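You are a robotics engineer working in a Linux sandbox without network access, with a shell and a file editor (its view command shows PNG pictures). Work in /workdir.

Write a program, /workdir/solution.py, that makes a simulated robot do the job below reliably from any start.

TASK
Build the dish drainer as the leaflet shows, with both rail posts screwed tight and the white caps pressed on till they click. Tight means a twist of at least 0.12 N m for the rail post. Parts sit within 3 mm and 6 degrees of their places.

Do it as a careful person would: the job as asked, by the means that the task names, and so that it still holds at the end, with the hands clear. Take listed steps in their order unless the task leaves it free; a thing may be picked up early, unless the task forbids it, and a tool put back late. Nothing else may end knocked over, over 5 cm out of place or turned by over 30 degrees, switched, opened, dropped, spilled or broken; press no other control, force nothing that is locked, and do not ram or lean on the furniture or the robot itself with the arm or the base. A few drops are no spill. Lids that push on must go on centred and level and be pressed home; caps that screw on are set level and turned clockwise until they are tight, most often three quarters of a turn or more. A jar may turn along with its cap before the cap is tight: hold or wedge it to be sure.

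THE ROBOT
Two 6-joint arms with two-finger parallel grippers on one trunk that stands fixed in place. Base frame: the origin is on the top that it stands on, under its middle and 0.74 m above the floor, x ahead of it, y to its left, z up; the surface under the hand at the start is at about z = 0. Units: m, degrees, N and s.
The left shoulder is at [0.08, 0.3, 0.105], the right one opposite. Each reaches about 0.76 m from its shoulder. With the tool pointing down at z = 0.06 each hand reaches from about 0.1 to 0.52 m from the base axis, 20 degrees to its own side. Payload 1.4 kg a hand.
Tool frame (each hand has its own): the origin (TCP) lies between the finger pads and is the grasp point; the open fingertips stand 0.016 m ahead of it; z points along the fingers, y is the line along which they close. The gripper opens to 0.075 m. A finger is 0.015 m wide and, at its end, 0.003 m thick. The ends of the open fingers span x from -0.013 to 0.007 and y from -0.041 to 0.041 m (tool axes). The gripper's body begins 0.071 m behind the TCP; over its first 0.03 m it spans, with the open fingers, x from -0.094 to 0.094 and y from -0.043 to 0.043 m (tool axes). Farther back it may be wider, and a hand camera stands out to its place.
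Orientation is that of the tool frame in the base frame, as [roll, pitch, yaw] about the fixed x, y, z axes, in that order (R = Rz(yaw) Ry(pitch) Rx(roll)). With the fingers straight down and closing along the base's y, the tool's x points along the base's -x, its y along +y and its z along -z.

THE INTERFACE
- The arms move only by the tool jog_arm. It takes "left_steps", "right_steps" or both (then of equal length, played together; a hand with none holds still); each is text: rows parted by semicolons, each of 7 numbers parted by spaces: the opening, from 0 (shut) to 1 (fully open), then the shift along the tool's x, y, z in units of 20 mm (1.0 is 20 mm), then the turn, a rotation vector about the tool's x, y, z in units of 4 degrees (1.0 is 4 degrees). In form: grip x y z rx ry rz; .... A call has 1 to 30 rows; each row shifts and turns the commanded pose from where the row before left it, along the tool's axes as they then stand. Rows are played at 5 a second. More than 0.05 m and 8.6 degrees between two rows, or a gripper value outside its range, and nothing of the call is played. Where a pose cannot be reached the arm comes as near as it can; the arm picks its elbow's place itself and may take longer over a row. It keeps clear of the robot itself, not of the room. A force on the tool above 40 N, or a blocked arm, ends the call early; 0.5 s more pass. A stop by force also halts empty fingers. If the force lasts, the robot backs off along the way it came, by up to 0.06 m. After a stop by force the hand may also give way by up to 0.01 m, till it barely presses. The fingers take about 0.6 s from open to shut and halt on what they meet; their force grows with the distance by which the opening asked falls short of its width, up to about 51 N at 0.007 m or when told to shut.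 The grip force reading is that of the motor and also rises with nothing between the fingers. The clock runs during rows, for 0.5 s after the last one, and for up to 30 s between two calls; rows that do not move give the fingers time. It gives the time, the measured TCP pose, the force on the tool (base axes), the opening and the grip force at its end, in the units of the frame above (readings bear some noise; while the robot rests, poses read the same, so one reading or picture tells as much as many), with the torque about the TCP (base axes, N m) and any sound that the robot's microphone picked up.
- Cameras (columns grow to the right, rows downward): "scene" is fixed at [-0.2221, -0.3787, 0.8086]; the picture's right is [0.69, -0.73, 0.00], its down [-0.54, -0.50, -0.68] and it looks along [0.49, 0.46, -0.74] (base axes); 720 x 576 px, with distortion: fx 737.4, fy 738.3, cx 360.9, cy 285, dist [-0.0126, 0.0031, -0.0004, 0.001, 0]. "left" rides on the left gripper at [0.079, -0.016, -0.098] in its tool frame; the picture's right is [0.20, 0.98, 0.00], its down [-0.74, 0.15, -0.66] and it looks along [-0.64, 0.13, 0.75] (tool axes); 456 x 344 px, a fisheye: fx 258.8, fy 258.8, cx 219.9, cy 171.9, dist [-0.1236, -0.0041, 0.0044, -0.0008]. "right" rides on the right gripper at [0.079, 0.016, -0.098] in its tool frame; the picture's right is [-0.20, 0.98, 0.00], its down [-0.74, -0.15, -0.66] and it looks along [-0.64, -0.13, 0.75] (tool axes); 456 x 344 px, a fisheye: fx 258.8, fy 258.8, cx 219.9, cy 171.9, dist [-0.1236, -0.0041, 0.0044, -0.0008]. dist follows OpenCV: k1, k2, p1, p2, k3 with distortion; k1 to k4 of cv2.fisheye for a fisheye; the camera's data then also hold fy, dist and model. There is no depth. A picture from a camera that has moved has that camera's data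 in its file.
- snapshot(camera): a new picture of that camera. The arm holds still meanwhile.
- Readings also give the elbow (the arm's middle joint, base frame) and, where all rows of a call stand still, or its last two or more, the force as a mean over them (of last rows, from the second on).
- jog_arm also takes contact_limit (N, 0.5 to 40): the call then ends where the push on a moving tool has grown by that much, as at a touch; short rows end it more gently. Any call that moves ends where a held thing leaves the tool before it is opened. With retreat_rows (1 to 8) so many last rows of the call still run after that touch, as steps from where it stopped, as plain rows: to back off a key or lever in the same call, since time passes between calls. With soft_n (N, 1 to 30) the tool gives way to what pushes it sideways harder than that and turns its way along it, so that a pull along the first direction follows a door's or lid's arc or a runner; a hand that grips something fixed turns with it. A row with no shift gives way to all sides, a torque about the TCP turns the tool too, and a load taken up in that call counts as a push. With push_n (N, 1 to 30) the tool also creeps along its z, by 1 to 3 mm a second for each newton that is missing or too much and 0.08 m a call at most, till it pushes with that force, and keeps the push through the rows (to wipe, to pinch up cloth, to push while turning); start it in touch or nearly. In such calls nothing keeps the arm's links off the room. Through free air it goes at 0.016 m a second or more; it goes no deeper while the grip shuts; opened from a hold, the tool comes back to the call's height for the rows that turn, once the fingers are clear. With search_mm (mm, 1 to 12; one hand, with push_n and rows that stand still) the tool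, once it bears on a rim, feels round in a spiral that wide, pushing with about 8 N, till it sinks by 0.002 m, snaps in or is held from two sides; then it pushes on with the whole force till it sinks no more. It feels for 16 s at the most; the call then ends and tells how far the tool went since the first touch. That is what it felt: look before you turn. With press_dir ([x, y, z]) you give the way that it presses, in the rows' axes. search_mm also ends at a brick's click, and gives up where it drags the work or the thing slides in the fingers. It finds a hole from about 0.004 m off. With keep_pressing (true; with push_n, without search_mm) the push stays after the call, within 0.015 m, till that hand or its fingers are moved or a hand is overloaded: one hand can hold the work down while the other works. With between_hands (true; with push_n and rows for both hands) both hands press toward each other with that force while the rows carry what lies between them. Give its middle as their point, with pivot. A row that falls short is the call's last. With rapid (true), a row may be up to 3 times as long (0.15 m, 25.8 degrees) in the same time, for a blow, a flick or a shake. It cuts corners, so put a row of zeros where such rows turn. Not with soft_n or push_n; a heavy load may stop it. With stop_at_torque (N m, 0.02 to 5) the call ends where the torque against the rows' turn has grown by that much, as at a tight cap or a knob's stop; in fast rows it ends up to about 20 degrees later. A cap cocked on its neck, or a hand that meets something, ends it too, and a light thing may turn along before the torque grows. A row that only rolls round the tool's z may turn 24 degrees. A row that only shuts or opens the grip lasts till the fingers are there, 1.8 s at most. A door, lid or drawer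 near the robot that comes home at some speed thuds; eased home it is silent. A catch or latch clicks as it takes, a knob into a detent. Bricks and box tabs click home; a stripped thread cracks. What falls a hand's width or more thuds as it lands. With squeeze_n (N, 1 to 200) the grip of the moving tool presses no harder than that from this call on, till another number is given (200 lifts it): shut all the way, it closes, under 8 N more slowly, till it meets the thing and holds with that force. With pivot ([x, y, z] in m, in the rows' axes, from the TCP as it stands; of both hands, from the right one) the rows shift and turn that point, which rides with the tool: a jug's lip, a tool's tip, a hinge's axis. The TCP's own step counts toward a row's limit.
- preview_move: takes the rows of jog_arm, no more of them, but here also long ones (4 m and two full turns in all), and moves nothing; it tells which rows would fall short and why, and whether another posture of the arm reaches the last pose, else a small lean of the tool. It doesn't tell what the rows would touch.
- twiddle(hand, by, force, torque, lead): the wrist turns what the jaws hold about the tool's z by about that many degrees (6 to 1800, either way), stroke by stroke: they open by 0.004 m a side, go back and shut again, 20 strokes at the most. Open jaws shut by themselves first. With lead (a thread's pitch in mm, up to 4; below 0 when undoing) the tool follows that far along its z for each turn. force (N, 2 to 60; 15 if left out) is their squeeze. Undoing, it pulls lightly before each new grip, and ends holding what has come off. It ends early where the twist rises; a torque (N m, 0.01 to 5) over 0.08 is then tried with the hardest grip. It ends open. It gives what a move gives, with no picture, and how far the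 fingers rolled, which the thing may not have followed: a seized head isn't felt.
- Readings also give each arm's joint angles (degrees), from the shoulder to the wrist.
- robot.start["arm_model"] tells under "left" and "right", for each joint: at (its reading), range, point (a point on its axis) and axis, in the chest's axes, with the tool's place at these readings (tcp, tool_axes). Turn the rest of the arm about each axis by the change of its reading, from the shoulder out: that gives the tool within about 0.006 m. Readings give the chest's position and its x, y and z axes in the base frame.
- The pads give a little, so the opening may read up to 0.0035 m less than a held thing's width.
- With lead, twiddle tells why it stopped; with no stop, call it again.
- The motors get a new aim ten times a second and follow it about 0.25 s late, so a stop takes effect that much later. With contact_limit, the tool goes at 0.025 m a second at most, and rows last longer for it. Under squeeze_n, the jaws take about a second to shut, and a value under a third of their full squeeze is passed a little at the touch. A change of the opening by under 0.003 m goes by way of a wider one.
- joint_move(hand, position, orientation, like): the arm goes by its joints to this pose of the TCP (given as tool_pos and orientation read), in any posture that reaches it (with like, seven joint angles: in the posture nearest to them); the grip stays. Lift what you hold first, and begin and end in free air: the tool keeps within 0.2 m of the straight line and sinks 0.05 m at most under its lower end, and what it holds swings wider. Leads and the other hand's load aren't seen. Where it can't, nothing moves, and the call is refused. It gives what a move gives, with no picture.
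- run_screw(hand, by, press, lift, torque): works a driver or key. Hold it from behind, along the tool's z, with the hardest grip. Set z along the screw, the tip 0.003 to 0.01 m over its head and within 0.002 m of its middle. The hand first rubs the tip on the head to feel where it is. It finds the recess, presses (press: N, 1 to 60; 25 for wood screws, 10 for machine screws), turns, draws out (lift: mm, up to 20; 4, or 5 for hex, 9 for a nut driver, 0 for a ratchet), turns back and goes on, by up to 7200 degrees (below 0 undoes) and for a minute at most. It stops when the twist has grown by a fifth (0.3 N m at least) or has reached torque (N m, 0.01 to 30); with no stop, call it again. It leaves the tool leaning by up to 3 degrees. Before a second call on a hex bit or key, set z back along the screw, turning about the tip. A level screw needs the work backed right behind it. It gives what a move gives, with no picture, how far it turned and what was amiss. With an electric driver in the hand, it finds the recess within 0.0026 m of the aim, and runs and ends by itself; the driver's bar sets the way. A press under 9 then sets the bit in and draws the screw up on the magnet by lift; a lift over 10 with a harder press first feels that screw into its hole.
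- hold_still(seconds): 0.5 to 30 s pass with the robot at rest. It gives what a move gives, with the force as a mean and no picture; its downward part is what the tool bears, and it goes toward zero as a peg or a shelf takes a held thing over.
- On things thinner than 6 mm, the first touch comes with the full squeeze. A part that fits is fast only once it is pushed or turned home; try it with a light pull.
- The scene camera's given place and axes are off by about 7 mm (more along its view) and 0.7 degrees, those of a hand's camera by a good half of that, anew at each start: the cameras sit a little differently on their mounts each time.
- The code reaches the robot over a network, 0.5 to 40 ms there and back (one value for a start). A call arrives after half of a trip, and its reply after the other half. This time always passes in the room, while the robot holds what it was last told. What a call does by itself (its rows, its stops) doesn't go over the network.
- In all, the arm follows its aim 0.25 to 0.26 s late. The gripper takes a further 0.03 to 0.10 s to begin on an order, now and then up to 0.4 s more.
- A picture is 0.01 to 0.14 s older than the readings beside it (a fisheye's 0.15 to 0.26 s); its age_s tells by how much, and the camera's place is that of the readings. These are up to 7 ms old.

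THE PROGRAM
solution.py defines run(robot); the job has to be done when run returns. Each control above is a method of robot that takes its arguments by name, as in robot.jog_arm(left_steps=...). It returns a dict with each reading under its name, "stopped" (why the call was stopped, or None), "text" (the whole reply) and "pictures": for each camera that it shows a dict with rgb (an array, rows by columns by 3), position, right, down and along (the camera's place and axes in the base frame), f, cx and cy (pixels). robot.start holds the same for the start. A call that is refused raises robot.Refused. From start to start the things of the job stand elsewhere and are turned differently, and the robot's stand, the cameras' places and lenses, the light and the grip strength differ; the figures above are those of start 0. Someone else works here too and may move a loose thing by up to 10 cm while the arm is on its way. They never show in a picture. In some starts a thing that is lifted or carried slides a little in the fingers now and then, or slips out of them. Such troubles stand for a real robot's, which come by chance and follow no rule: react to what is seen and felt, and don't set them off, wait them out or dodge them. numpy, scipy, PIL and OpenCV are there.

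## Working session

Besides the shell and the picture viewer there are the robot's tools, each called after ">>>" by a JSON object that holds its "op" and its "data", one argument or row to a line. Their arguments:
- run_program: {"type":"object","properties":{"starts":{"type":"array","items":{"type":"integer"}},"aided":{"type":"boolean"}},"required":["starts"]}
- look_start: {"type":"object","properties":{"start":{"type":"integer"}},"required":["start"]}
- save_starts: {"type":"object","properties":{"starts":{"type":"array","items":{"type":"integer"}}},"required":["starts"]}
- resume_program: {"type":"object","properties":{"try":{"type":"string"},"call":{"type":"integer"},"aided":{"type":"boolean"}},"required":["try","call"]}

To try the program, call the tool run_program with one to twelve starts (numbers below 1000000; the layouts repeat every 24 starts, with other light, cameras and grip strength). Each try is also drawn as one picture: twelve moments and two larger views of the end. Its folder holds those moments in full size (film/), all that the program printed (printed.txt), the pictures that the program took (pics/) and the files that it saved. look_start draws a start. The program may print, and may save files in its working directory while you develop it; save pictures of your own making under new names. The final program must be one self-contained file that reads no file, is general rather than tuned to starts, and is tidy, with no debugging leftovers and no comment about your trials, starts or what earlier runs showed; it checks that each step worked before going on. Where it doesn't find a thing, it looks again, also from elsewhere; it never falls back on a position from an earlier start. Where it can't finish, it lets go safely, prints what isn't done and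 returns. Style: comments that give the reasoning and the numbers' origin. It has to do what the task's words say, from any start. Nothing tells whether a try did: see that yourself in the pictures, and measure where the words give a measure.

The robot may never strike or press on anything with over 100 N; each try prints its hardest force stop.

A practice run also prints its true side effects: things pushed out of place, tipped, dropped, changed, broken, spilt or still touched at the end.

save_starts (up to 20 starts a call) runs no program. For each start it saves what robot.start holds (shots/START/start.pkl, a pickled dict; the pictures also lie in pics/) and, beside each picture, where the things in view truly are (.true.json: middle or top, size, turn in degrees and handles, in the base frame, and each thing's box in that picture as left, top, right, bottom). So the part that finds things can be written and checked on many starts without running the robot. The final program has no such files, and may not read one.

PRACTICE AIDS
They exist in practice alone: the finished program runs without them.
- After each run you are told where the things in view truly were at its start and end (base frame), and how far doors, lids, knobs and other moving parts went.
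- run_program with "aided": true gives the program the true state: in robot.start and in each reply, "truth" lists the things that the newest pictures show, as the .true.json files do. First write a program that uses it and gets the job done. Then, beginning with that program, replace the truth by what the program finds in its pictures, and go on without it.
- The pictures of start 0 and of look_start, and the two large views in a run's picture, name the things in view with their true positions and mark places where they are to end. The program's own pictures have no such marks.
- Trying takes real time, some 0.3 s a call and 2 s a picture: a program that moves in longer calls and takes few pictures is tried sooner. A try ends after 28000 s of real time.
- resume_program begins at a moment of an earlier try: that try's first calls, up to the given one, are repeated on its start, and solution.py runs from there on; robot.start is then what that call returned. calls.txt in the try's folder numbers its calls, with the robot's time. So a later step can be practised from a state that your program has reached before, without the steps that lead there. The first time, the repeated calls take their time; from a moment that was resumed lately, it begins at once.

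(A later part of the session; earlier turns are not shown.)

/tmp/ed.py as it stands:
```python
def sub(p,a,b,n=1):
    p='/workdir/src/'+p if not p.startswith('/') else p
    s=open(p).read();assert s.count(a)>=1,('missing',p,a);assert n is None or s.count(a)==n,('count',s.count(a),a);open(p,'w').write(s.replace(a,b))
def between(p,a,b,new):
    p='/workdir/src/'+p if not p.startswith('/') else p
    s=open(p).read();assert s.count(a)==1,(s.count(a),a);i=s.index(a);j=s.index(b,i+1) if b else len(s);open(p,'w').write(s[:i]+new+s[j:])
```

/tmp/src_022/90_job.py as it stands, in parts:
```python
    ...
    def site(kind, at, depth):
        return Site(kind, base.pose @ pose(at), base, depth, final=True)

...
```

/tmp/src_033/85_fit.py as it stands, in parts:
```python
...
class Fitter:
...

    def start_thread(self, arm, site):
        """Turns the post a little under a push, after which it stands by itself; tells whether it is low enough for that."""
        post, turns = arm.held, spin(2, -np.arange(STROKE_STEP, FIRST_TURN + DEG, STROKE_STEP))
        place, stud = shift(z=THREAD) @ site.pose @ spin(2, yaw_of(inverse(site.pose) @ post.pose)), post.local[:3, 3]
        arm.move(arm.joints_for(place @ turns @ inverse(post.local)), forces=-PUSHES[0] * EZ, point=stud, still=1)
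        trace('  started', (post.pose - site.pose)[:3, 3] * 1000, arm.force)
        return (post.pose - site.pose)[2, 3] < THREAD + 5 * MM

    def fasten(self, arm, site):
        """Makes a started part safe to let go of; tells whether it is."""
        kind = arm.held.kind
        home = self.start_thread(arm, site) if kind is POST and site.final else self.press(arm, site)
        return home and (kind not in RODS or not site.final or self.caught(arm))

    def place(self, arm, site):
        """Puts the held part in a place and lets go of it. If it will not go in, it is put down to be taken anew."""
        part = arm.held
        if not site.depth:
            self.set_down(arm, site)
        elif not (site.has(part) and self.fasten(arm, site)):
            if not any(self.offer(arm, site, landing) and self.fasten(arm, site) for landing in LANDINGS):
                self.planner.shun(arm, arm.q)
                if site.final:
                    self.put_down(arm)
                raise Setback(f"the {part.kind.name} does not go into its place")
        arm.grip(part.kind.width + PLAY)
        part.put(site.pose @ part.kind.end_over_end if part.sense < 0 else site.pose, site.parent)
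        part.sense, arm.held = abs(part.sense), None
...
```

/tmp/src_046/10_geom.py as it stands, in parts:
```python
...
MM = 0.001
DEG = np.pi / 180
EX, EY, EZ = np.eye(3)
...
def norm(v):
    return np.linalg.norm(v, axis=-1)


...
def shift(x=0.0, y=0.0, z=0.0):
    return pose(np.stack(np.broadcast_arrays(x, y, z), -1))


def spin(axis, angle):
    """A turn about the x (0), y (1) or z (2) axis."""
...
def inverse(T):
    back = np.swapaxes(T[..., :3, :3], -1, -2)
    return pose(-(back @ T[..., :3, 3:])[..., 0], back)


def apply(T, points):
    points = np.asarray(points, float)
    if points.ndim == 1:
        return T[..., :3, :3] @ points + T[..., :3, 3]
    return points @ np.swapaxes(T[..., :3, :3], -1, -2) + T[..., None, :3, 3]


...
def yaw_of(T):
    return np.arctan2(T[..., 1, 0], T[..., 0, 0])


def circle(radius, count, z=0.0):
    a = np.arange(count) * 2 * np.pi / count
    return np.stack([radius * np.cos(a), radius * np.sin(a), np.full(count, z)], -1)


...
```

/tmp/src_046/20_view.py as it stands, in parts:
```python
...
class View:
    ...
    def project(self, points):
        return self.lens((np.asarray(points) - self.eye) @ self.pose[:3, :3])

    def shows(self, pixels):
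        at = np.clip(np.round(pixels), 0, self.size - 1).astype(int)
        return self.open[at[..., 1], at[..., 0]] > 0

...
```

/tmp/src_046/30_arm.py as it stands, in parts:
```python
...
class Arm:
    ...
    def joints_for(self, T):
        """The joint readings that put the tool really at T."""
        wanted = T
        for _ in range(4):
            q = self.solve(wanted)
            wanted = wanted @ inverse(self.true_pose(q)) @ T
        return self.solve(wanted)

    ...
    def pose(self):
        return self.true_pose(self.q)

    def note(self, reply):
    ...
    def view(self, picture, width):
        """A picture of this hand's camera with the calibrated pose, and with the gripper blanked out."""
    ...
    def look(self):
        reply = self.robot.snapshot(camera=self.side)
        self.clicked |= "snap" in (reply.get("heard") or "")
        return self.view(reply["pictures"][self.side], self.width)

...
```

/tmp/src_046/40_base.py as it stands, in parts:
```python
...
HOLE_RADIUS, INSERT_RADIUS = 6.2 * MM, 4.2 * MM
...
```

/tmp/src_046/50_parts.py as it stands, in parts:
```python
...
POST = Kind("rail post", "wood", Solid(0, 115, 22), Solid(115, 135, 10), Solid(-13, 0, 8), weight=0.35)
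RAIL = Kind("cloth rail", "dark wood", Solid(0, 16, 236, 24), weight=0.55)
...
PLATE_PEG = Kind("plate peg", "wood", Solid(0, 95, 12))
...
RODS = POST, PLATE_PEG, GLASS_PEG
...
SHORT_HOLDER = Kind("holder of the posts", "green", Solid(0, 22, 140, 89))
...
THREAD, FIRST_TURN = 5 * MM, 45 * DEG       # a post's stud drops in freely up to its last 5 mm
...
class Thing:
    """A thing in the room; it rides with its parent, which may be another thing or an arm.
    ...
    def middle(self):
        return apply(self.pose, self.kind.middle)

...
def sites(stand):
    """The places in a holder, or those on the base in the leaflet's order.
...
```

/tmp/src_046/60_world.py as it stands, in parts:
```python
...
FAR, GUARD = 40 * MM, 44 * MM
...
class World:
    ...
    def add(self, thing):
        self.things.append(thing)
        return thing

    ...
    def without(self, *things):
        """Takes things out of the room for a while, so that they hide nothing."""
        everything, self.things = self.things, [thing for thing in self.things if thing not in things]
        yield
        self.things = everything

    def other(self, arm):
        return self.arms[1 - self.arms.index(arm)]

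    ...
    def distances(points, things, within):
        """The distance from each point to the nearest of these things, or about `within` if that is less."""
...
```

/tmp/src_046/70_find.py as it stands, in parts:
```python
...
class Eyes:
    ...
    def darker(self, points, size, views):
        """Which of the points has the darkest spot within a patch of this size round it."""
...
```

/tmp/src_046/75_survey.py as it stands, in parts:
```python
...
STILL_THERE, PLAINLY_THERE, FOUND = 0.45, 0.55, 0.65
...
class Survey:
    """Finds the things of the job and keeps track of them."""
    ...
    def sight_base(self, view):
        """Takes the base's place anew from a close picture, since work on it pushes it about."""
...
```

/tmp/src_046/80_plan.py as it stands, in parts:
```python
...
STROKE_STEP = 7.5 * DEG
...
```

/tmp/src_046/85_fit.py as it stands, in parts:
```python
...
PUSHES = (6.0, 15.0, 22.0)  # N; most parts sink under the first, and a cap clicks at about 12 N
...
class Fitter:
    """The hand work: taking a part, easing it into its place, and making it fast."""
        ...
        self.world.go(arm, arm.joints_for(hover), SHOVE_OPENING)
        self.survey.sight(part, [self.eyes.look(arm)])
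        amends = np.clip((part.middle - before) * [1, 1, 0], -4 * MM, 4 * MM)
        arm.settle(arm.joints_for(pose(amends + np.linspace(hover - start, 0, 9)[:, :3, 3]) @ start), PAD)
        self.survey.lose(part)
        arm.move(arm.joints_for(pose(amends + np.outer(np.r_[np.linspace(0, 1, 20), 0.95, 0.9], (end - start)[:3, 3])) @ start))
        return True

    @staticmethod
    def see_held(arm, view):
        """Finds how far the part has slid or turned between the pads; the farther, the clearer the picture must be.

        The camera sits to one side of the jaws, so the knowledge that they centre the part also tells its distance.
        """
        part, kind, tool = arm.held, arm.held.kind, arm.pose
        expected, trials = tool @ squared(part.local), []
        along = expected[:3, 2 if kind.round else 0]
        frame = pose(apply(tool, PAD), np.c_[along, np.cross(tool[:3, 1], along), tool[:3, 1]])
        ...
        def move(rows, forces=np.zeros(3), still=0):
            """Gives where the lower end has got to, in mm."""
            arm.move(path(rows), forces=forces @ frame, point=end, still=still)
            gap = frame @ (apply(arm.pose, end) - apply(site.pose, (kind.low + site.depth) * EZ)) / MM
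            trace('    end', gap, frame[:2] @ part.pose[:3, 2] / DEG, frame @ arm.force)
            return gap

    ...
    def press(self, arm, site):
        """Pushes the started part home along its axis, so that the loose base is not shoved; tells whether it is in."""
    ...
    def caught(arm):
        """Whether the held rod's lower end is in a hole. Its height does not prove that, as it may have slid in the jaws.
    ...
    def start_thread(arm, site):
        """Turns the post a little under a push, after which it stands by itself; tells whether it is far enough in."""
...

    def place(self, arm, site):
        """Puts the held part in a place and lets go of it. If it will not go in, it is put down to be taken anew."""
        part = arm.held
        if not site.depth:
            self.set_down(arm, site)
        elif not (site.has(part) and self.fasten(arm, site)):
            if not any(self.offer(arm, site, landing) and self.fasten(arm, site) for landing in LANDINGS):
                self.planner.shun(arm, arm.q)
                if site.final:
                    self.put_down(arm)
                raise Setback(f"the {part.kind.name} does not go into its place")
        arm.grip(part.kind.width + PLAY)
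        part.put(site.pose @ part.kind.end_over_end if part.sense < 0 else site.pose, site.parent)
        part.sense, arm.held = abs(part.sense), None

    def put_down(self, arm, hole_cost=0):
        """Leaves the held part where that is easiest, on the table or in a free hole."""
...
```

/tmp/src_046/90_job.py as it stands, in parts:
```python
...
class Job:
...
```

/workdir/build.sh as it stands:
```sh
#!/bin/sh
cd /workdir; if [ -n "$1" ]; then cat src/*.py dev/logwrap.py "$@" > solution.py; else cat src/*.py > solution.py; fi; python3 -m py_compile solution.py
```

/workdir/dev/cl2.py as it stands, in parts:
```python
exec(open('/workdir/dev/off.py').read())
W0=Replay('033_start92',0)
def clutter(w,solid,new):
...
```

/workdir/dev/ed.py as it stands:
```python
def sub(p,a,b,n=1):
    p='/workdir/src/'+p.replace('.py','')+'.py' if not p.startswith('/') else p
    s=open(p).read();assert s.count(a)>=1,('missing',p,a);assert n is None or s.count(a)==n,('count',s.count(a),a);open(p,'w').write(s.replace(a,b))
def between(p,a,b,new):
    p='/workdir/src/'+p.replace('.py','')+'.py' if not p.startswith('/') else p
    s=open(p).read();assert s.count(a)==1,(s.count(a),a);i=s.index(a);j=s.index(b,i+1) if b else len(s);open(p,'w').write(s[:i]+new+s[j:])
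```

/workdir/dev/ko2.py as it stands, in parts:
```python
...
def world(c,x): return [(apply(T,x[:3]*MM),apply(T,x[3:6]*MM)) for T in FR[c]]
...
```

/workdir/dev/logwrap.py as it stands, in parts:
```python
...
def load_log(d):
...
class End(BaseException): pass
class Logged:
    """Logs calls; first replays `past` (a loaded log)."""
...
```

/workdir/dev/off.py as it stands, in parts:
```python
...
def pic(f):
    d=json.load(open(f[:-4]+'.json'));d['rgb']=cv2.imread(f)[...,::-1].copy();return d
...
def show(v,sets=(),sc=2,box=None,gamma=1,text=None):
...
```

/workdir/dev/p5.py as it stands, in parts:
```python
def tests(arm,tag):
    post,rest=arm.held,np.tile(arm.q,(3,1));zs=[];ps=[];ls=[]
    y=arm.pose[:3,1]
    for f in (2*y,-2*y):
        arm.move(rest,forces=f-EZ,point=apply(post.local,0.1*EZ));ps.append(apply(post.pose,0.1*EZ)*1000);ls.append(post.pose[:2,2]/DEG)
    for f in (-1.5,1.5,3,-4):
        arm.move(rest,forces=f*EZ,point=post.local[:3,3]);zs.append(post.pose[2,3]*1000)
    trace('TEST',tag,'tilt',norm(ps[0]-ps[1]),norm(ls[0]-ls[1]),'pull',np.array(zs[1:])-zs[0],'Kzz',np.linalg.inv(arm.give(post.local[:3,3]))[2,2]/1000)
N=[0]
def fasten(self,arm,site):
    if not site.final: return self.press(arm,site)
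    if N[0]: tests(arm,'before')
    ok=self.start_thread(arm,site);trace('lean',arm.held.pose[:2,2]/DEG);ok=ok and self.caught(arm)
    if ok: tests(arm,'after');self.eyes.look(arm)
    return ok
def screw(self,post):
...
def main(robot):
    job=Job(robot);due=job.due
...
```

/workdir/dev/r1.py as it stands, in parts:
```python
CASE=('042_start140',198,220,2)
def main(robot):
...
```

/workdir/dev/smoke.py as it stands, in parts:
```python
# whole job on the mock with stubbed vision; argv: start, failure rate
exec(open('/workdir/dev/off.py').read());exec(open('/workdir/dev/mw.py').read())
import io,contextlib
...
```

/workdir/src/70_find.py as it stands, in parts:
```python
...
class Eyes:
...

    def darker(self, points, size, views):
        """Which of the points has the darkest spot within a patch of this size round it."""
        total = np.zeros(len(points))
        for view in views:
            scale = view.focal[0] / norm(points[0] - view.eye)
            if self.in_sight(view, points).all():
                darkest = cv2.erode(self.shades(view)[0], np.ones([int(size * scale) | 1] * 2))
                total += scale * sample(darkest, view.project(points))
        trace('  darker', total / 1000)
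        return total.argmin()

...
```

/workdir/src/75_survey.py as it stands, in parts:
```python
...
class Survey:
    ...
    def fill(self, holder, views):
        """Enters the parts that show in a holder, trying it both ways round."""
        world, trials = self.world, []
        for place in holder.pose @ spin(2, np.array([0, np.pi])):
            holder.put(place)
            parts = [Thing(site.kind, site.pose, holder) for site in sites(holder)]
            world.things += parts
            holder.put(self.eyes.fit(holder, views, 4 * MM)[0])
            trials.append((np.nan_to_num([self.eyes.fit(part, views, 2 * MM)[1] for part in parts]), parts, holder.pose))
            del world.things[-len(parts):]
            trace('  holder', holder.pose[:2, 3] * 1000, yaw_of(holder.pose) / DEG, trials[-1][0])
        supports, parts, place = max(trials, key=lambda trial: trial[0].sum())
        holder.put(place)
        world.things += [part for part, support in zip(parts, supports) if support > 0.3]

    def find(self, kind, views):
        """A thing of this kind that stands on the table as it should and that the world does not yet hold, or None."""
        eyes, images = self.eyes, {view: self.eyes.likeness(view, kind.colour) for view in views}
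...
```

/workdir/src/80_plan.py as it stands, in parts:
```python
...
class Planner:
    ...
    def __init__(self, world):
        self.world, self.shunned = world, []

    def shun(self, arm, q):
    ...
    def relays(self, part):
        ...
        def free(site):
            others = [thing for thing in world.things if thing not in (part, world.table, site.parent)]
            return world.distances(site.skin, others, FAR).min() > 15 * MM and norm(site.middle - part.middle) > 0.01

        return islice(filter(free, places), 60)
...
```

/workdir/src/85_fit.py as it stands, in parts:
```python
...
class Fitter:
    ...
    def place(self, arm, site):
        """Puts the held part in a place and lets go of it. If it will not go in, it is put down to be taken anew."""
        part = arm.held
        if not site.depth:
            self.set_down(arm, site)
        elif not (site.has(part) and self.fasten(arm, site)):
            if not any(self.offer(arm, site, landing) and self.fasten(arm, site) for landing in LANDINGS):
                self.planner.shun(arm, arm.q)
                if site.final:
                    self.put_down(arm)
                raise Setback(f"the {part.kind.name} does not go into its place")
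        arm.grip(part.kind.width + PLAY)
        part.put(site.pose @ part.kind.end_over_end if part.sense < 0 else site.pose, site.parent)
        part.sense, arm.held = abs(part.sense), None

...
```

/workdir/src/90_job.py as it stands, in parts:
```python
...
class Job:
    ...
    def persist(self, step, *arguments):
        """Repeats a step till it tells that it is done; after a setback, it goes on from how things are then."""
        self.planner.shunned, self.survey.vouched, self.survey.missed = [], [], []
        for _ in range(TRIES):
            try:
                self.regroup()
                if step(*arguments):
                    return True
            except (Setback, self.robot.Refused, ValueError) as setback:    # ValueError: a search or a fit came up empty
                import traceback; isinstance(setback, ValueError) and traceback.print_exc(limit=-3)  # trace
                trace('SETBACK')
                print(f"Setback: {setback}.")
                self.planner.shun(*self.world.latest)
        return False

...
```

View /workdir/v/m.png

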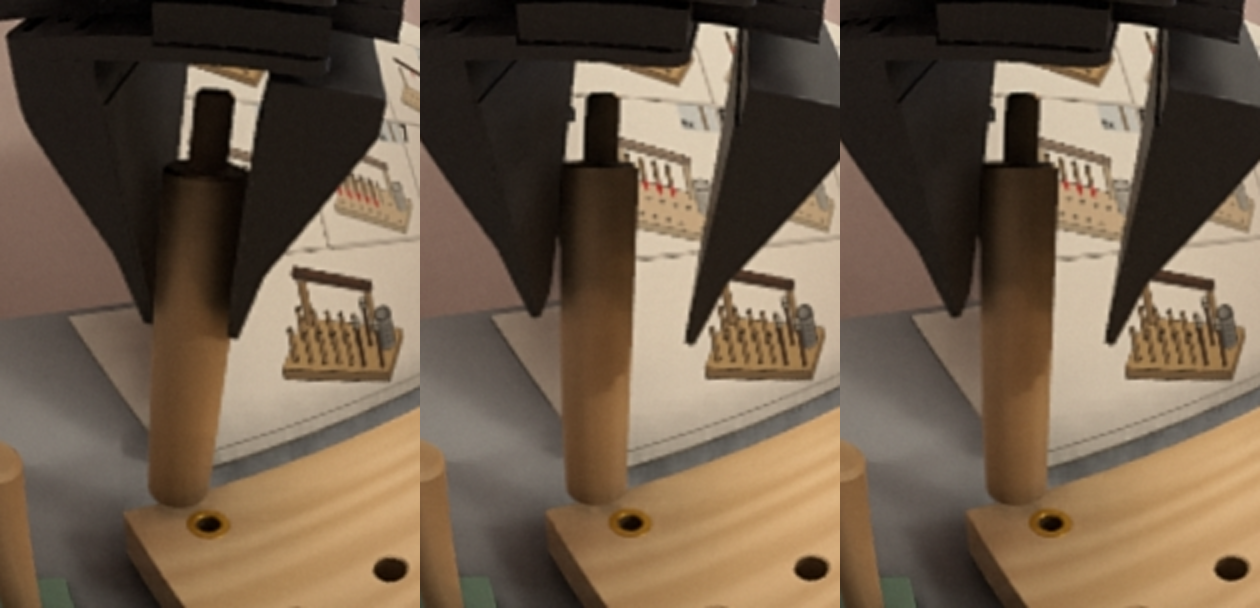

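```bash
cd /workdir; cat > /tmp/o5.py <<'E'
exec(open('/workdir/dev/off.py').read());exec(open('/workdir/dev/p5.py').read())
import copy
P=print;on=[0]
trace=lambda *a:P(*a) if on[0] else 0
SAVE=[]
def check(self,arm,site,view,tag):
    post=arm.held;g0=(post.pose-site.pose)[:3,3]*1000;c=self.eyes.calibration
    SAVE.append((tag,view.rgb,view.project(apply(site.pose,np.r_[[[0,0,0]],circle(HOLE_RADIUS,8)])),view.pose.copy(),site.pose.copy()))
    import os
    if os.fork()==0:
        s=self.survey.sight_base(view);g1=(post.pose-site.pose)[:3,3]*1000;self.see_held(arm,view);g2=(post.pose-site.pose)[:3,3]*1000
        P(tag,g0,'base %.2f'%s,g1,g2,'|%.1f|'%norm(g2-[0,0,5]),flush=True);os._exit(0)
    os.wait()
def fasten(self,arm,site):
    if not site.final: return self.press(arm,site)
    if N[0]: tests(arm,'before')
    ok=self.start_thread(arm,site);ok=ok and self.caught(arm)
    if ok:
        tests(arm,'after');check(self,arm,site,self.eyes.look(arm),RUN)
        if RUN=='1010' and not N[0]: JOB.append((self,arm,site,arm.held.local.copy()))
    return ok
Fitter.fasten=fasten;JOB=[]
for RUN in ('94','1000','1003','1007','1008','1009','1010'):
    N[0]=0
    try: main(Logged(None,load_log('/workdir/runs/047_start'+RUN)))
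    except (End,AssertionError) as e: P(RUN,repr(e))
pickle.dump(SAVE,open('/tmp/ins.pkl','wb'))
E
python3 /tmp/o5.py 2>&1 | grep -v Setback; grep -n "def look" -A14 src/70_find.py; grep -n "def snapshot\|def view\|def note" -A13 src/30_arm.py | head -60; grep -n "INSERT_RADIUS" src/*.py; grep -n "def hole_outline" -A6 src/*.py; grep -n "def shades" -A30 src/70_find.py
```

```text
/tmp/o5.py:10: DeprecationWarning: This process (pid=20811) is multi-threaded, use of fork() may lead to deadlocks in the child.
  if os.fork()==0:
94 [-0.98 -1.77  6.47] base 0.98 [ 0.9  -0.22  6.8 ] [ 0.55 -0.54  6.35] |1.6|
94 [4.76 1.11 6.13] base 0.99 [3.12 0.39 5.93] [2.24 0.25 6.12] |2.5|
--- live from here
1000 [-1.37 -0.12  5.72] base 1.00 [0.59 0.06 5.55] [-0.6  -0.15  5.57] |0.8|
--- live from here
1000 [-3.57 -5.19  5.25] base 0.98 [-1.99 -1.8   5.19] [-2.1  -1.4   4.64] |2.5|
--- live from here
--- live from here
1003 [-4.74  0.23  5.01] base 0.99 [-1.52  0.54  5.3 ] [-3.43  1.4   5.18] |3.7|
--- live from here
--- live from here
1003 [-3.28 -3.47  5.84] base 0.99 [-1.51 -0.81  6.32] [-1.54 -0.73  8.2 ] |3.6|
--- live from here
--- live from here
--- live from here
1007 [-5.   -4.63  5.29] base 0.88 [-0.23 -0.59  5.61] [ 0.43 -0.38  6.39] |1.5|
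--- live from here
--- live from here
--- live from here
1007 [-2.44 -4.58  6.95] base 0.99 [-1.28 -0.88  6.84] [-0.14 -0.72  6.48] |1.6|
--- live from here
--- live from here
--- live from here
--- live from here
1008 [-3.23  3.92  5.75] base 0.99 [-1.48  1.59  5.91] [-3.1   3.1   5.73] |4.4|
--- live from here
--- live from here
--- live from here
--- live from here
1008 [-6.09 -4.05  5.31] base 0.98 [-2.82 -1.92  5.07] [-1.32 -1.61  5.56] |2.2|
--- live from here
--- live from here
--- live from here
--- live from here
--- live from here
1009 [-5.12 -1.25  1.99] base 0.99 [-2.76 -0.07  2.28] [-3.05  0.13  2.9 ] |3.7|
--- live from here
--- live from here
--- live from here
--- live from here
--- live from here
1009 [-5.03 -1.85  6.28] base 0.89 [-1.06 -0.49  6.58] [-0.88 -0.4   6.31] |1.6|
--- live from here
--- live from here
--- live from here
--- live from here
--- live from here
--- live from here
1010 [-4.82  2.98  4.61] base 0.99 [-1.76  0.87  4.96] [-2.02  0.89  4.58] |2.2|
--- live from here
--- live from here
--- live from here
--- live from here
--- live from here
--- live from here
1010 [-3.17 -2.15  5.17] base 0.99 [-0.07  0.01  5.64] [-0.89 -0.33  5.73] |1.2|
--- live from here
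--- live from here
--- live from here
--- live from here
--- live from here
--- live from here
--- live from here
27:    def look(self, arm):
28-        view = arm.look()
29-        view.limbs = limbs(self.world.other(arm)) + limbs(arm, arm.q)[:2]
30-        self.views = self.views[-40:] + [view]
31-        return view
32-
33-    def prospect(self, arm, q, points):
34-        """How well (0 to 1) each point shows from these joints. What stands in the way counts for a single stance."""
35-        camera, window = arm.true_pose(q) @ arm.mount, self.windows[arm]
36-        local, eye = apply(inverse(camera), points), camera[..., :3, 3]
37-        # From 0.25 m straight above, a pixel is about a millimetre, which is enough for any part.
38-        sharpness = 0.25 ** 2 * (eye[..., 2:] - points[:, 2]) / norm(local) ** 3
39-        quality = np.sqrt(np.clip(sharpness, 0, 1)) * window.shows(window.lens(local))
40-        if q.ndim == 1:
41-            things = self.world.things + limbs(self.world.other(arm))
173:    def note(self, reply):
174-        self.angles, self.posture = reply[self.side + "_orientation"], reply[self.side + "_joint angles"]
175-        self.read = pose(reply[self.side + "_tool_pos"], Rotation.from_euler("xyz", self.angles, degrees=True).as_matrix())
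176-        self.q = self.solve(self.read)
177-        self.width = reply[self.side + "_gripper_width"]
178-        self.twist = reply[self.side + "_wrist_torque"][2]
179-        self.clicked |= "snap" in (reply.get("heard") or "")
180-        self.force, self.reply = np.array(reply[self.side + "_ft_force"]), reply  # trace
181-        return reply
182-
183-    def grips(self, kind):
184-        """Whether the shut jaws stand as far apart as such a thing is wide; the pads give by about 1.5 mm."""
185-        return abs(self.width + 1.5 * MM - kind.width) < 3 * MM
186-
--
272:    def view(self, picture, width):
273-        """A picture of this hand's camera with the calibrated pose, and with the gripper blanked out."""
274-        view = View(picture)
275-        view.arm, view.q, view.pose = self, self.q, self.mount
276-        for side in (1, -1):
277-            rim = (np.r_[FINGER, [(0.007, 0.028, -0.075), (-0.08, 0, -0.075)]] + [0, width / 2, 0]) * [1, side, 1]
278-            pad = np.array([(0.007, 0, 0.014), (0.007, 0, -0.075)]) + [0, side * width / 2, 0]
279-            for corners in (rim, np.r_[pad, rim[[8, 7, 6, 5, 4]]], np.r_[pad, rim[[9, 0, 1, 2]]]):
280-                edge = np.linspace(corners, np.roll(corners, -1, 0), 6, axis=1).reshape(-1, 3)
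281-                polygon = [np.round(view.project(edge)).astype(np.int32)]
282-                cv2.polylines(cv2.fillPoly(view.open, polygon, 0), polygon, True, 0, 5)
283-        body = view.project(np.linspace((0.007, -0.075, -0.059), (0.007, 0.075, -0.059), 20))
284-        cv2.fillPoly(view.open, [np.r_[body, body[[-1, 0]] + [0, 400]].astype(np.int32)], 0)
285-        view.pose = self.pose @ self.mount
src/40_base.py:10:HOLE_RADIUS, INSERT_RADIUS = 6.2 * MM, 4.2 * MM
src/40_base.py:149:    holes = [hole_outline(HOLES[k], INSERT_RADIUS if k in POST_HOLES else HOLE_RADIUS) for k in empty]
src/40_base.py:22:def hole_outline(centre, radius, count=10):
src/40_base.py-23-    spokes = circle(1, count)
src/40_base.py-24-    return centre + radius * spokes, np.cross(EZ, spokes), -spokes
src/40_base.py-25-
src/40_base.py-26-
src/40_base.py-27-def line_outline(a, b, outward, spacing):
src/40_base.py-28-    count = max(int(norm(b - a) / spacing), 4)
100:    def shades(self, view):
101-        """Red, green and blue as logarithms of ratios to the table's grey; their differences do not change with the light."""
102-        return cv2.split(np.log((view.smooth + 4) / (self.grey[view.arm] + 4)).astype(np.float32))
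103-
104-    def likeness(self, view, colour):
105-        """How much each pixel has a colour, on a scale where 1 is a clear difference.
106-
107-        Red over blue is about 0.5 on both woods, 0.13 on paper and 0.05 on the caps; green over red is 0.2 on the holders.
108-        """
109-        (red, green, blue), patch = self.shades(view), np.ones((5, 5))
110-        if colour in ("wood", "dark wood"):
111-            return ramp(red - blue, 0.12, 0.45)
112-        if colour == "green":
113-            return ramp(green - red, 0.03, 0.16) * ramp(green - blue, 0.02, 0.08)
114-        if colour == "white":
115-            return ramp(blue, -0.4, 0.8)
116-        if colour == "shaded white":
117-            return 3 * red - 1.5 * blue     # no shade is too deep for a cap to be brighter and warmer than the table round it
118-        if colour == "steel":
119-            return ramp(green - cv2.erode(green, patch), 0.1, 0.5) * ramp(green, -0.9, -0.4) * ramp(red - blue, 0.35, 0.2)
120-        busy = ramp(cv2.morphologyEx(green, cv2.MORPH_GRADIENT, patch), 0.12, 0.25)
121-        other = np.maximum(busy, ramp(green, -0.8, -1.1)) * ramp(np.abs(red - green), 0.15, 0.08)
122-        return cv2.morphologyEx(other, cv2.MORPH_CLOSE, np.ones((13, 13)))
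123-
124-    def novelty(self, view, colour):
125-        """How much each pixel looks like a fallen part, and unlike the bare ground; not a number where there is no such."""
126-        world, (base,) = self.world, self.world.of(BASE)
127-        rays = view.rays(grid(*[np.arange(1, size, 3) for size in view.size]))
128-        board = apply(inverse(base.pose), view.eye + rays * (BOARD[2] - view.eye[2]) / np.minimum(rays[:, 2:], -1e-3))
129-        # Wood and white also stand out on the holders and on the robot's plates.
130-        others = [thing for thing in world.things if thing not in (world.table, base)
```

```bash
cd /workdir; cat > /tmp/e.py <<'E'
exec(open('/workdir/dev/ed.py').read())
between('85_fit','''    @staticmethod
    def start_thread(''','''    def place(self''','''    def start_thread(self, arm, site):
        """Turns the post a little under a push, after which it stands by itself; tells whether its stud is in the insert."""
        post, turns = arm.held, spin(2, -np.arange(-STROKE_STEP, FIRST_TURN + DEG, STROKE_STEP))
        place, stud = shift(z=THREAD) @ site.pose @ spin(2, yaw_of(inverse(site.pose) @ post.pose)), post.local[:3, 3]
        path = arm.joints_for(place @ turns @ inverse(post.local))
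        arm.move(path[2:], forces=-PUSHES[0] * EZ, point=stud, still=1)
        trace('  started', (post.pose - site.pose)[:3, 3] * 1000, arm.force)
        if (post.pose - place)[2, 3] < 5 * MM and norm((post.pose - place)[:2, 3]) < 14 * MM and self.caught(arm):
            # A stud that has dropped over the base's edge, 20 mm from the insert, feels much the same; a picture tells.
            view = self.eyes.look(arm)
            self.survey.sight_base(view)
            self.see_held(arm, view)
            trace('  stud', (post.pose - site.pose)[:3, 3] * 1000)
            if norm((post.pose - site.pose)[:3, 3] - THREAD * EZ) < 8 * MM:
                return True
        # Should the thread have caught after all, lifting the post would lift the base; so it is turned back first.
        arm.move(path[::-1], still=1)
        return False

    def fasten(self, arm, site):
        """Makes a started part safe to let go of; tells whether it is."""
        kind = arm.held.kind
        if kind is POST and site.final:
            return self.start_thread(arm, site)
        return self.press(arm, site) and (kind not in RODS or not site.final or self.caught(arm))

''')
sub('75_survey','''        supports, parts, place = max(trials, key=lambda trial: trial[0].sum())
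''','''        supports, parts, place = max(trials, key=lambda trial: trial[0].sum())
        if supports.max() < STILL_THERE:
            # An empty holder tells its way round by its second hole, which has none opposite in the posts' holder.
            mouths = np.array([np.r_[parts[1].pose[:2, 3], holder.kind.high] for _, parts, _ in trials])
            supports, parts, place = trials[self.eyes.darker(mouths, 4 * MM, views)]
''')
E
python3 /tmp/e.py; cat > /tmp/o6.py <<'E'
exec(open('/workdir/dev/off.py').read())
exec(open('/tmp/src_046/85_fit.py').read());exec(open('/workdir/dev/p5.py').read())
trace=lambda *a:0
def fasten(self,arm,site):
    if not site.final: return self.press(arm,site)
    post=arm.held
    arm.note(dict(arm.reply,left_tool_pos=[0.4458, 0.2526, 0.1204],left_orientation=[173.8, 32.3, 136.9]))
    print((post.pose-site.pose)[:3,3]*1000)
    view=arm.view(pic('/workdir/runs/048_start1010/pics/129_left.png'),.0205);view.limbs=[]
    print(self.survey.sight_base(view),(post.pose-site.pose)[:3,3]*1000);self.see_held(arm,view);print((post.pose-site.pose)[:3,3]*1000);raise End()
Fitter.fasten=fasten
try: main(Logged(None,load_log('/workdir/runs/047_start1010')))
except End: pass
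# holder direction on the logged tries of the layout with lying rods
trace=lambda *a:print(*a) if a[0] in('  darker',) else 0
f0=Survey.fill
def fill(s,h,v):
    f0(s,h,v)
    if h.kind is SHORT_HOLDER: print(r,yaw_of(h.pose)/DEG);raise End()
Survey.fill=fill
for r in ('042_start140','042_start164','033_start92','033_start116'):
    try: main(Logged(None,load_log('/workdir/runs/'+r)))
    except (End,AssertionError) as e: print(repr(e))
E
python3 /tmp/o6.py
```

```text
[20.6   1.69  0.64]
0.9743589743589743 [19.25  0.98  0.47]
[19.55  0.89  2.17]
  darker [0. 0.]
042_start140 173.60511259444672
End()
  darker [0. 0.]
042_start164 173.52580717532672
End()
  darker [0. 0.]
033_start92 173.75890875940192
End()
  darker [0. 0.]
033_start116 173.55745712209787
End()
```

```bash
cd /workdir; cat > /tmp/e.py <<'E'
exec(open('/workdir/dev/ed.py').read())
sub('75_survey','''            supports, parts, place = trials[self.eyes.darker(mouths, 4 * MM, views)]
''','''            with world.without(holder):
                supports, parts, place = trials[self.eyes.darker(mouths, 4 * MM, views)]
''')
sub('80_plan','''        self.world, self.shunned = world, []
''','''        # What has failed in the present step: stances, and holes in which a part was to be left for a while.
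        self.world, self.shunned, self.barred = world, [], []
''')
sub('80_plan','''            return world.distances(site.skin, others, FAR).min() > 15 * MM and norm(site.middle - part.middle) > 0.01
''','''            return (world.distances(site.skin, others, FAR).min() > 15 * MM
                    and all(norm(site.middle - other.middle) > 10 * MM for other in (part, *self.barred)))
''')
sub('85_fit','''                if site.final:
                    self.put_down(arm)
''','''                self.planner.barred.append(site)
                if site.final:
                    self.put_down(arm)
''')
sub('90_job','''self.planner.shunned, self.survey.vouched, self.survey.missed = [], [], []''','''self.planner.shunned, self.planner.barred, self.survey.vouched, self.survey.missed = [], [], [], []''')
E
python3 /tmp/e.py; python3 /tmp/o6.py | tail -12; grep -h "glass peg .* pitch" runs/042_start164/out.txt | cut -c1-140
```

```text
  darker [0.19 0.19]
042_start140 173.60511259444672
End()
  darker [1.52 1.52]
042_start164 173.52580717532672
End()
  darker [-0.37 -0.37]
033_start92 173.75890875940192
End()
  darker [1.74 1.74]
033_start116 173.55745712209787
End()
[640] glass peg left pitch -46.00 cost 5.69 [ 239.45 -127.63    5.93] to [305.18  -3.45  77.5 ] t 1200.70
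[669] glass peg right pitch 58.00 cost 5.12 [-127.25 -232.      6.1 ] to [230.27   6.44  77.5 ] t 1219.70
[698] glass peg right pitch -54.00 cost 9.23 [ 133.99 -147.95    5.9 ] to [221.82 -58.24  77.5 ] t 1320.70
```

```bash
cd /workdir; cat > /tmp/e.py <<'E'
exec(open('/workdir/dev/ed.py').read())
sub('75_survey','''            mouths = np.array([np.r_[parts[1].pose[:2, 3], holder.kind.high] for _, parts, _ in trials])
''','''            mouths = np.array([apply(trial[2], np.r_[parts[1].local[:2, 3], holder.kind.high]) for trial in trials])
''')
E
python3 /tmp/e.py; cat >> /tmp/o6.py <<'E'
def fill(s,h,vs):
    f0(s,h,vs)
    if h.kind is SHORT_HOLDER:
        P=np.array([np.r_[x.pose[:2,3],.022] for x in sites(h)]);v=min([v for v in vs if v.shows(v.project(P)).all()],key=lambda v:norm(v.eye-h.middle));c=v.project(h.middle[None])[0]
        cv2.imwrite('/workdir/v/m.png',show(v,[v.project(P[:3]),v.project(P[3:])],3,(c[0]-80,c[1]-70,c[0]+80,c[1]+70)));raise End()
Survey.fill=fill
try: main(Logged(None,load_log('/workdir/runs/042_start140')))
except End: pass
E
python3 /tmp/o6.py | tail -13 | grep -v End
```

```text
  darker [-0.38  0.08]
042_start140 173.60511259444672
  darker [-0.26  1.43]
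042_start164 173.52580717532672
  darker [-0.31 -0.5 ]
033_start92 -6.2653638524439135
  darker [-0.14  1.66]
033_start116 173.55745712209787
  darker [-0.38  0.08]
```

View /workdir/v/m.png

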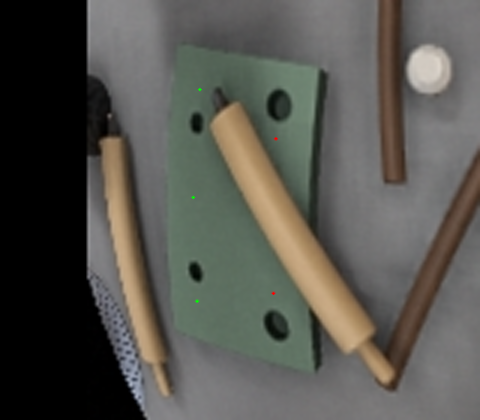

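```bash
cd /workdir; cat > /tmp/e.py <<'E'
exec(open('/workdir/dev/ed.py').read())
between('75_survey','''            # An empty holder tells''','''            with world.without(holder)''','''            # An empty holder tells which way round it is by its dark holes.
            holes = np.array([np.r_[part.local[:2, 3], holder.kind.high] for part in parts])
''')
sub('75_survey','''trials[self.eyes.darker(mouths, 4 * MM, views)]''','''trials[self.eyes.darker([apply(trial[2], holes) for trial in trials], 4 * MM, views)]''')
between('70_find','''    def darker(self''','''        for view in views:''','''    def darker(self, choices, size, views):
        """Which of the choices, each a point or some points, has the darkest spots within patches of this size."""
        points = np.reshape(choices, (-1, 3))
        total = np.zeros(len(points))
''')
sub('70_find','''        trace('  darker', total / 1000)
        return total.argmin()''','''        trace('  darker', total / 1000)
        return total.reshape(len(choices), -1).sum(1).argmin()''')
E
python3 /tmp/e.py; python3 /tmp/o6.py | tail -13 | grep -v End; cat dev/smoke.py | head -40; grep -n "snap" dev/mock.py dev/smoke.py | cut -c1-220
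```

```text
  darker [-0.28 -0.37 -0.75 -0.47 -0.86 -4.28 -0.46 -4.64 -3.63 -4.14]
042_start140 -6.461583401004993
  darker [-0.13 -0.17 -0.68 -0.35 -0.99 -3.75  0.9  -3.7  -3.27 -3.5 ]
042_start164 -6.454248875139465
  darker [-0.15 -0.28 -1.08 -0.52 -1.38 -6.86 -0.78 -6.52 -6.07 -6.06]
033_start92 -6.2653638524439135
  darker [-0.   -0.07 -0.55 -0.37 -1.27 -3.99  1.28 -3.6  -3.37 -3.31]
033_start116 -6.380099369027401
  darker [-0.28 -0.37 -0.75 -0.47 -0.86 -4.28 -0.46 -4.64 -3.63 -4.14]
# whole job on the mock with stubbed vision; argv: start, failure rate
exec(open('/workdir/dev/off.py').read());exec(open('/workdir/dev/mw.py').read())
import io,contextlib
s,rate=int(sys.argv[1]),float(sys.argv[2]);R=np.random.default_rng(s);bad=lambda k=1:R.random()<rate*k
Mock.preview_move=lambda s,**k:dict(text='')
_jm=Mock.joint_move;Mock.joint_move=lambda s,like=None,**k:_jm(s,**k)
w,base=mock_world(s);robot=w.arms[0].robot;_W=World;World=lambda r:w;un=w.unseen;w.unseen=_W(robot).unseen;Arm.find_mount=lambda *a:1;job=Job(robot);World=_W;w.unseen=un
job.survey.base=base;job.eyes.calibration=Calibration(w.arms,base.pose);job.eyes.grey={a:np.ones(3)*100 for a in w.arms}
_fit=Eyes.fit
def fit(s,t,*a,**k):
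    if R.random()<.1: _fit(s,t,*a,**k)
    return t.pose,(0.2 if bad() else .9)
Eyes.fit=fit
_sh0=Fitter.see_held;_sh=lambda s,*a:_sh0(*a)
def sh(s,arm,v):
    l=arm.held.local
    if R.random()<.3: _sh(s,arm,v)
    arm.held.local=l
Fitter.see_held=sh;Survey.sight_base=lambda s,v:0 if bad(.3) else 1
Arm.grips=lambda s,k:not bad(.3)
def mkf(_f):
  def find(s,kind,views,*a,**k):
    if R.random()<.3: _f(s,kind,views,*a,**k)
    return Thing(kind,flat_pose(*R.uniform([.15,-.2,0],[.22,.2,3]))@kind.rests()[int(R.random()<.3 and kind in(CUP,RAIL))]) if kind in GRIPS else None
  return find
Survey.find=mkf(Survey.find);Survey.find_fallen=mkf(Survey.find_fallen)
_c=Fitter.caught;Fitter.caught=staticmethod(lambda arm:(_c(arm),not bad())[1])
_st=Fitter.start_thread;Fitter.start_thread=lambda s,*a:_st(*a)
for n in('offer','press','start_thread'):
    def mk(f): return lambda *a:(f(*a),not bad(2))[1]
    setattr(Fitter,n,mk(getattr(Fitter,n)))
Fitter.clicked=lambda s:not bad()
_n=Arm.note
def note(s,r): r=_n(s,r);s.twist=.3*(R.random()<.6);return r
Arm.note=note
o=io.StringIO();t=time.time()
try:
    with contextlib.redirect_stdout(o): m=job.build();job.persist(job.withdraw)
finally:
    open(f'/tmp/smoke{s}.txt','w').write(o.getvalue())
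dev/mock.py:24:    def snapshot(s,camera): s.rep(0);s.snaps=getattr(s,'snaps',0)+1;return dict(pictures=s.start['pictures'])
```

```bash
cd /workdir; sed -i '/^_st=Fitter.start_thread/d' dev/smoke.py; (timeout 900 python3 dev/smoke.py 13 0.05 > /tmp/s1.txt 2>&1; timeout 900 python3 dev/smoke.py 9 0.2 > /tmp/s2.txt 2>&1) > /dev/null 2>&1 &
cat > dev/p6.py <<'E'
# short job: posts only started, plate pegs only imagined
Fitter.screw=lambda s,p:None
_cf=Fitter.confirm;Fitter.confirm=lambda s,a,p:None if p.kind is RAIL else _cf(s,a,p)
Survey.review=lambda s:True
_adv=Job.advance
def adv(s,goal):
    if goal.kind is not PLATE_PEG: return _adv(s,goal)
    t=s.world.add(Thing(PLATE_PEG,goal.pose,goal.parent));t.fitted=True;return True
Job.advance=adv
E
./build.sh dev/p6.py
```

```text
(no output)
```

>>> {"op": "run_program", "data": {
  "starts": [1004,68,92],
  "aided": true
}}

```text
start 1004: the program ran to its end; ended at 1046 s after 538 calls; force stops 0; side effects: none; picture: runs/049_start1004/film.png
truly, at the start (base frame, m): drainer base middle [0.302, 0.064, 0.014], turned -97.0 degrees; plate peg middle [0.267, 0.387, 0.054], turned -100.0 degrees; plate peg middle [0.311, 0.379, 0.054], turned -100.0 degrees; plate peg middle [0.355, 0.371, 0.054], turned -100.0 degrees; plate peg middle [0.4, 0.362, 0.054], turned -100.0 degrees; plate peg middle [0.444, 0.354, 0.054], turned -100.0 degrees; plate peg middle [0.257, 0.334, 0.054], turned -100.0 degrees; plate peg middle [0.301, 0.326, 0.054], turned -100.0 degrees; plate peg middle [0.346, 0.317, 0.054], turned -100.0 degrees; plate peg middle [0.39, 0.309, 0.054], turned -100.0 degrees; plate peg middle [0.434, 0.301, 0.054], turned -100.0 degrees; glass peg middle [-0.13, -0.231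, 0.006], turned 104.0 degrees; glass peg middle [0.13, -0.148, 0.006], turned -87.0 degrees; glass peg middle [0.236, -0.127, 0.006], turned 60.0 degrees; cloth rail middle [0.158, 0.083, 0.008], turned -88.0 degrees; cutlery cup middle [0.049, -0.112, 0.05], turned -7.0 degrees
truly, at the end (base frame, m): drainer base middle [0.299, 0.061, 0.014], turned -97.0 degrees; plate peg middle [0.267, 0.387, 0.054], turned -100.0 degrees; plate peg middle [0.311, 0.379, 0.054], turned -100.0 degrees; plate peg middle [0.355, 0.371, 0.054], turned -100.0 degrees; plate peg middle [0.4, 0.362, 0.054], turned -100.0 degrees; plate peg middle [0.444, 0.354, 0.054], turned -100.0 degrees; plate peg middle [0.257, 0.334, 0.054], turned -100.0 degrees; plate peg middle [0.301, 0.326, 0.054], turned -100.0 degrees; plate peg middle [0.346, 0.317, 0.054], turned -100.0 degrees; plate peg middle [0.39, 0.309, 0.054], turned -100.0 degrees; plate peg middle [0.434, 0.301, 0.054], turned -100.0 degrees; glass peg middle [0.231, 0.004, 0.078], turned 139.0 degrees; glass peg middle [0.224, -0.06, 0.078], turned 91.0 degrees; glass peg middle [0.306, -0.005, 0.078], turned 162.0 degrees; cloth rail middle [0.372, 0.087, 0.156], turned -97.0 degrees; cutlery cup middle [0.313, -0.064, 0.06], turned -34.0 degrees

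start 68: the program ran to its end; ended at 1680 s after 908 calls; force stops 0; side effects: none; picture: runs/049_start68/film.png
truly, at the start (base frame, m): drainer base middle [0.302, 0.064, 0.014], turned -97.0 degrees; plate peg middle [0.267, 0.387, 0.054], turned -100.0 degrees; plate peg middle [0.311, 0.379, 0.054], turned -100.0 degrees; plate peg middle [0.355, 0.371, 0.054], turned -100.0 degrees; plate peg middle [0.4, 0.362, 0.054], turned -100.0 degrees; plate peg middle [0.444, 0.354, 0.054], turned -100.0 degrees; plate peg middle [0.257, 0.334, 0.054], turned -100.0 degrees; plate peg middle [0.301, 0.326, 0.054], turned -100.0 degrees; plate peg middle [0.346, 0.317, 0.054], turned -100.0 degrees; plate peg middle [0.39, 0.309, 0.054], turned -100.0 degrees; plate peg middle [0.434, 0.301, 0.054], turned -100.0 degrees; glass peg middle [-0.13, -0.231, 0.006], turned 104.0 degrees; glass peg middle [0.13, -0.148, 0.006], turned -87.0 degrees; glass peg middle [0.236, -0.127, 0.006], turned 60.0 degrees; cloth rail middle [0.158, 0.083, 0.008], turned -88.0 degrees; cutlery cup middle [0.049, -0.112, 0.05], turned -7.0 degrees
truly, at the end (base frame, m): drainer base middle [0.302, 0.063, 0.014], turned -97.0 degrees; plate peg middle [0.267, 0.387, 0.054], turned -100.0 degrees; plate peg middle [0.311, 0.379, 0.054], turned -100.0 degrees; plate peg middle [0.355, 0.371, 0.054], turned -100.0 degrees; plate peg middle [0.4, 0.362, 0.054], turned -100.0 degrees; plate peg middle [0.444, 0.354, 0.054], turned -100.0 degrees; plate peg middle [0.257, 0.334, 0.054], turned -100.0 degrees; plate peg middle [0.301, 0.326, 0.054], turned -100.0 degrees; plate peg middle [0.346, 0.317, 0.054], turned -100.0 degrees; plate peg middle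 [0.39, 0.309, 0.054], turned -100.0 degrees; plate peg middle [0.434, 0.301, 0.054], turned -100.0 degrees; glass peg middle [0.308, -0.004, 0.078], turned -176.0 degrees; glass peg middle [0.225, -0.058, 0.078], turned 34.0 degrees; glass peg middle [0.179, 0.206, 0.006], turned 176.0 degrees; cloth rail middle [0.374, 0.089, 0.156], turned -97.0 degrees; cutlery cup middle [0.316, -0.062, 0.06], turned -43.0 degrees

start 92: the program ran to its end; ended at 880 s after 431 calls; force stops 0; side effects: none; picture: runs/049_start92/film.png
truly, at the start (base frame, m): drainer base middle [0.302, 0.064, 0.014], turned -97.0 degrees; plate peg middle [0.267, 0.387, 0.054], turned -100.0 degrees; plate peg middle [0.311, 0.379, 0.054], turned -100.0 degrees; plate peg middle [0.355, 0.371, 0.054], turned -100.0 degrees; plate peg middle [0.4, 0.362, 0.054], turned -100.0 degrees; plate peg middle [0.444, 0.354, 0.054], turned -100.0 degrees; plate peg middle [0.257, 0.334, 0.054], turned -100.0 degrees; plate peg middle [0.301, 0.326, 0.054], turned -100.0 degrees; plate peg middle [0.346, 0.317, 0.054], turned -100.0 degrees; plate peg middle [0.39, 0.309, 0.054], turned -100.0 degrees; plate peg middle [0.434, 0.301, 0.054], turned -100.0 degrees; glass peg middle [-0.13, -0.231, 0.006], turned 104.0 degrees; glass peg middle [0.13, -0.148, 0.006], turned -87.0 degrees; glass peg middle [0.236, -0.127, 0.006], turned 60.0 degrees; cloth rail middle [0.158, 0.083, 0.008], turned -88.0 degrees; cutlery cup middle [0.049, -0.112, 0.05], turned -7.0 degrees
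truly, at the end (base frame, m): drainer base middle [0.297, 0.06, 0.014], turned -97.0 degrees; glass peg middle [0.23, 0.003, 0.078], turned -154.0 degrees; glass peg middle [0.222, -0.062, 0.078], turned 49.0 degrees; glass peg middle [0.305, -0.007, 0.078], turned -111.0 degrees; cloth rail middle [0.37, 0.087, 0.156], turned -97.0 degrees; cutlery cup middle [0.311, -0.065, 0.06], turned -40.0 degrees; peg cap middle [0.23, 0.003, 0.144], turned 92.0 degrees; peg cap middle [0.222, -0.062, 0.144], turned 80.0 degrees; peg cap middle [0.305, -0.007, 0.144], turned -162.0 degrees; rail post middle [0.357, -0.013, 0.095], turned -45.0 degrees
```

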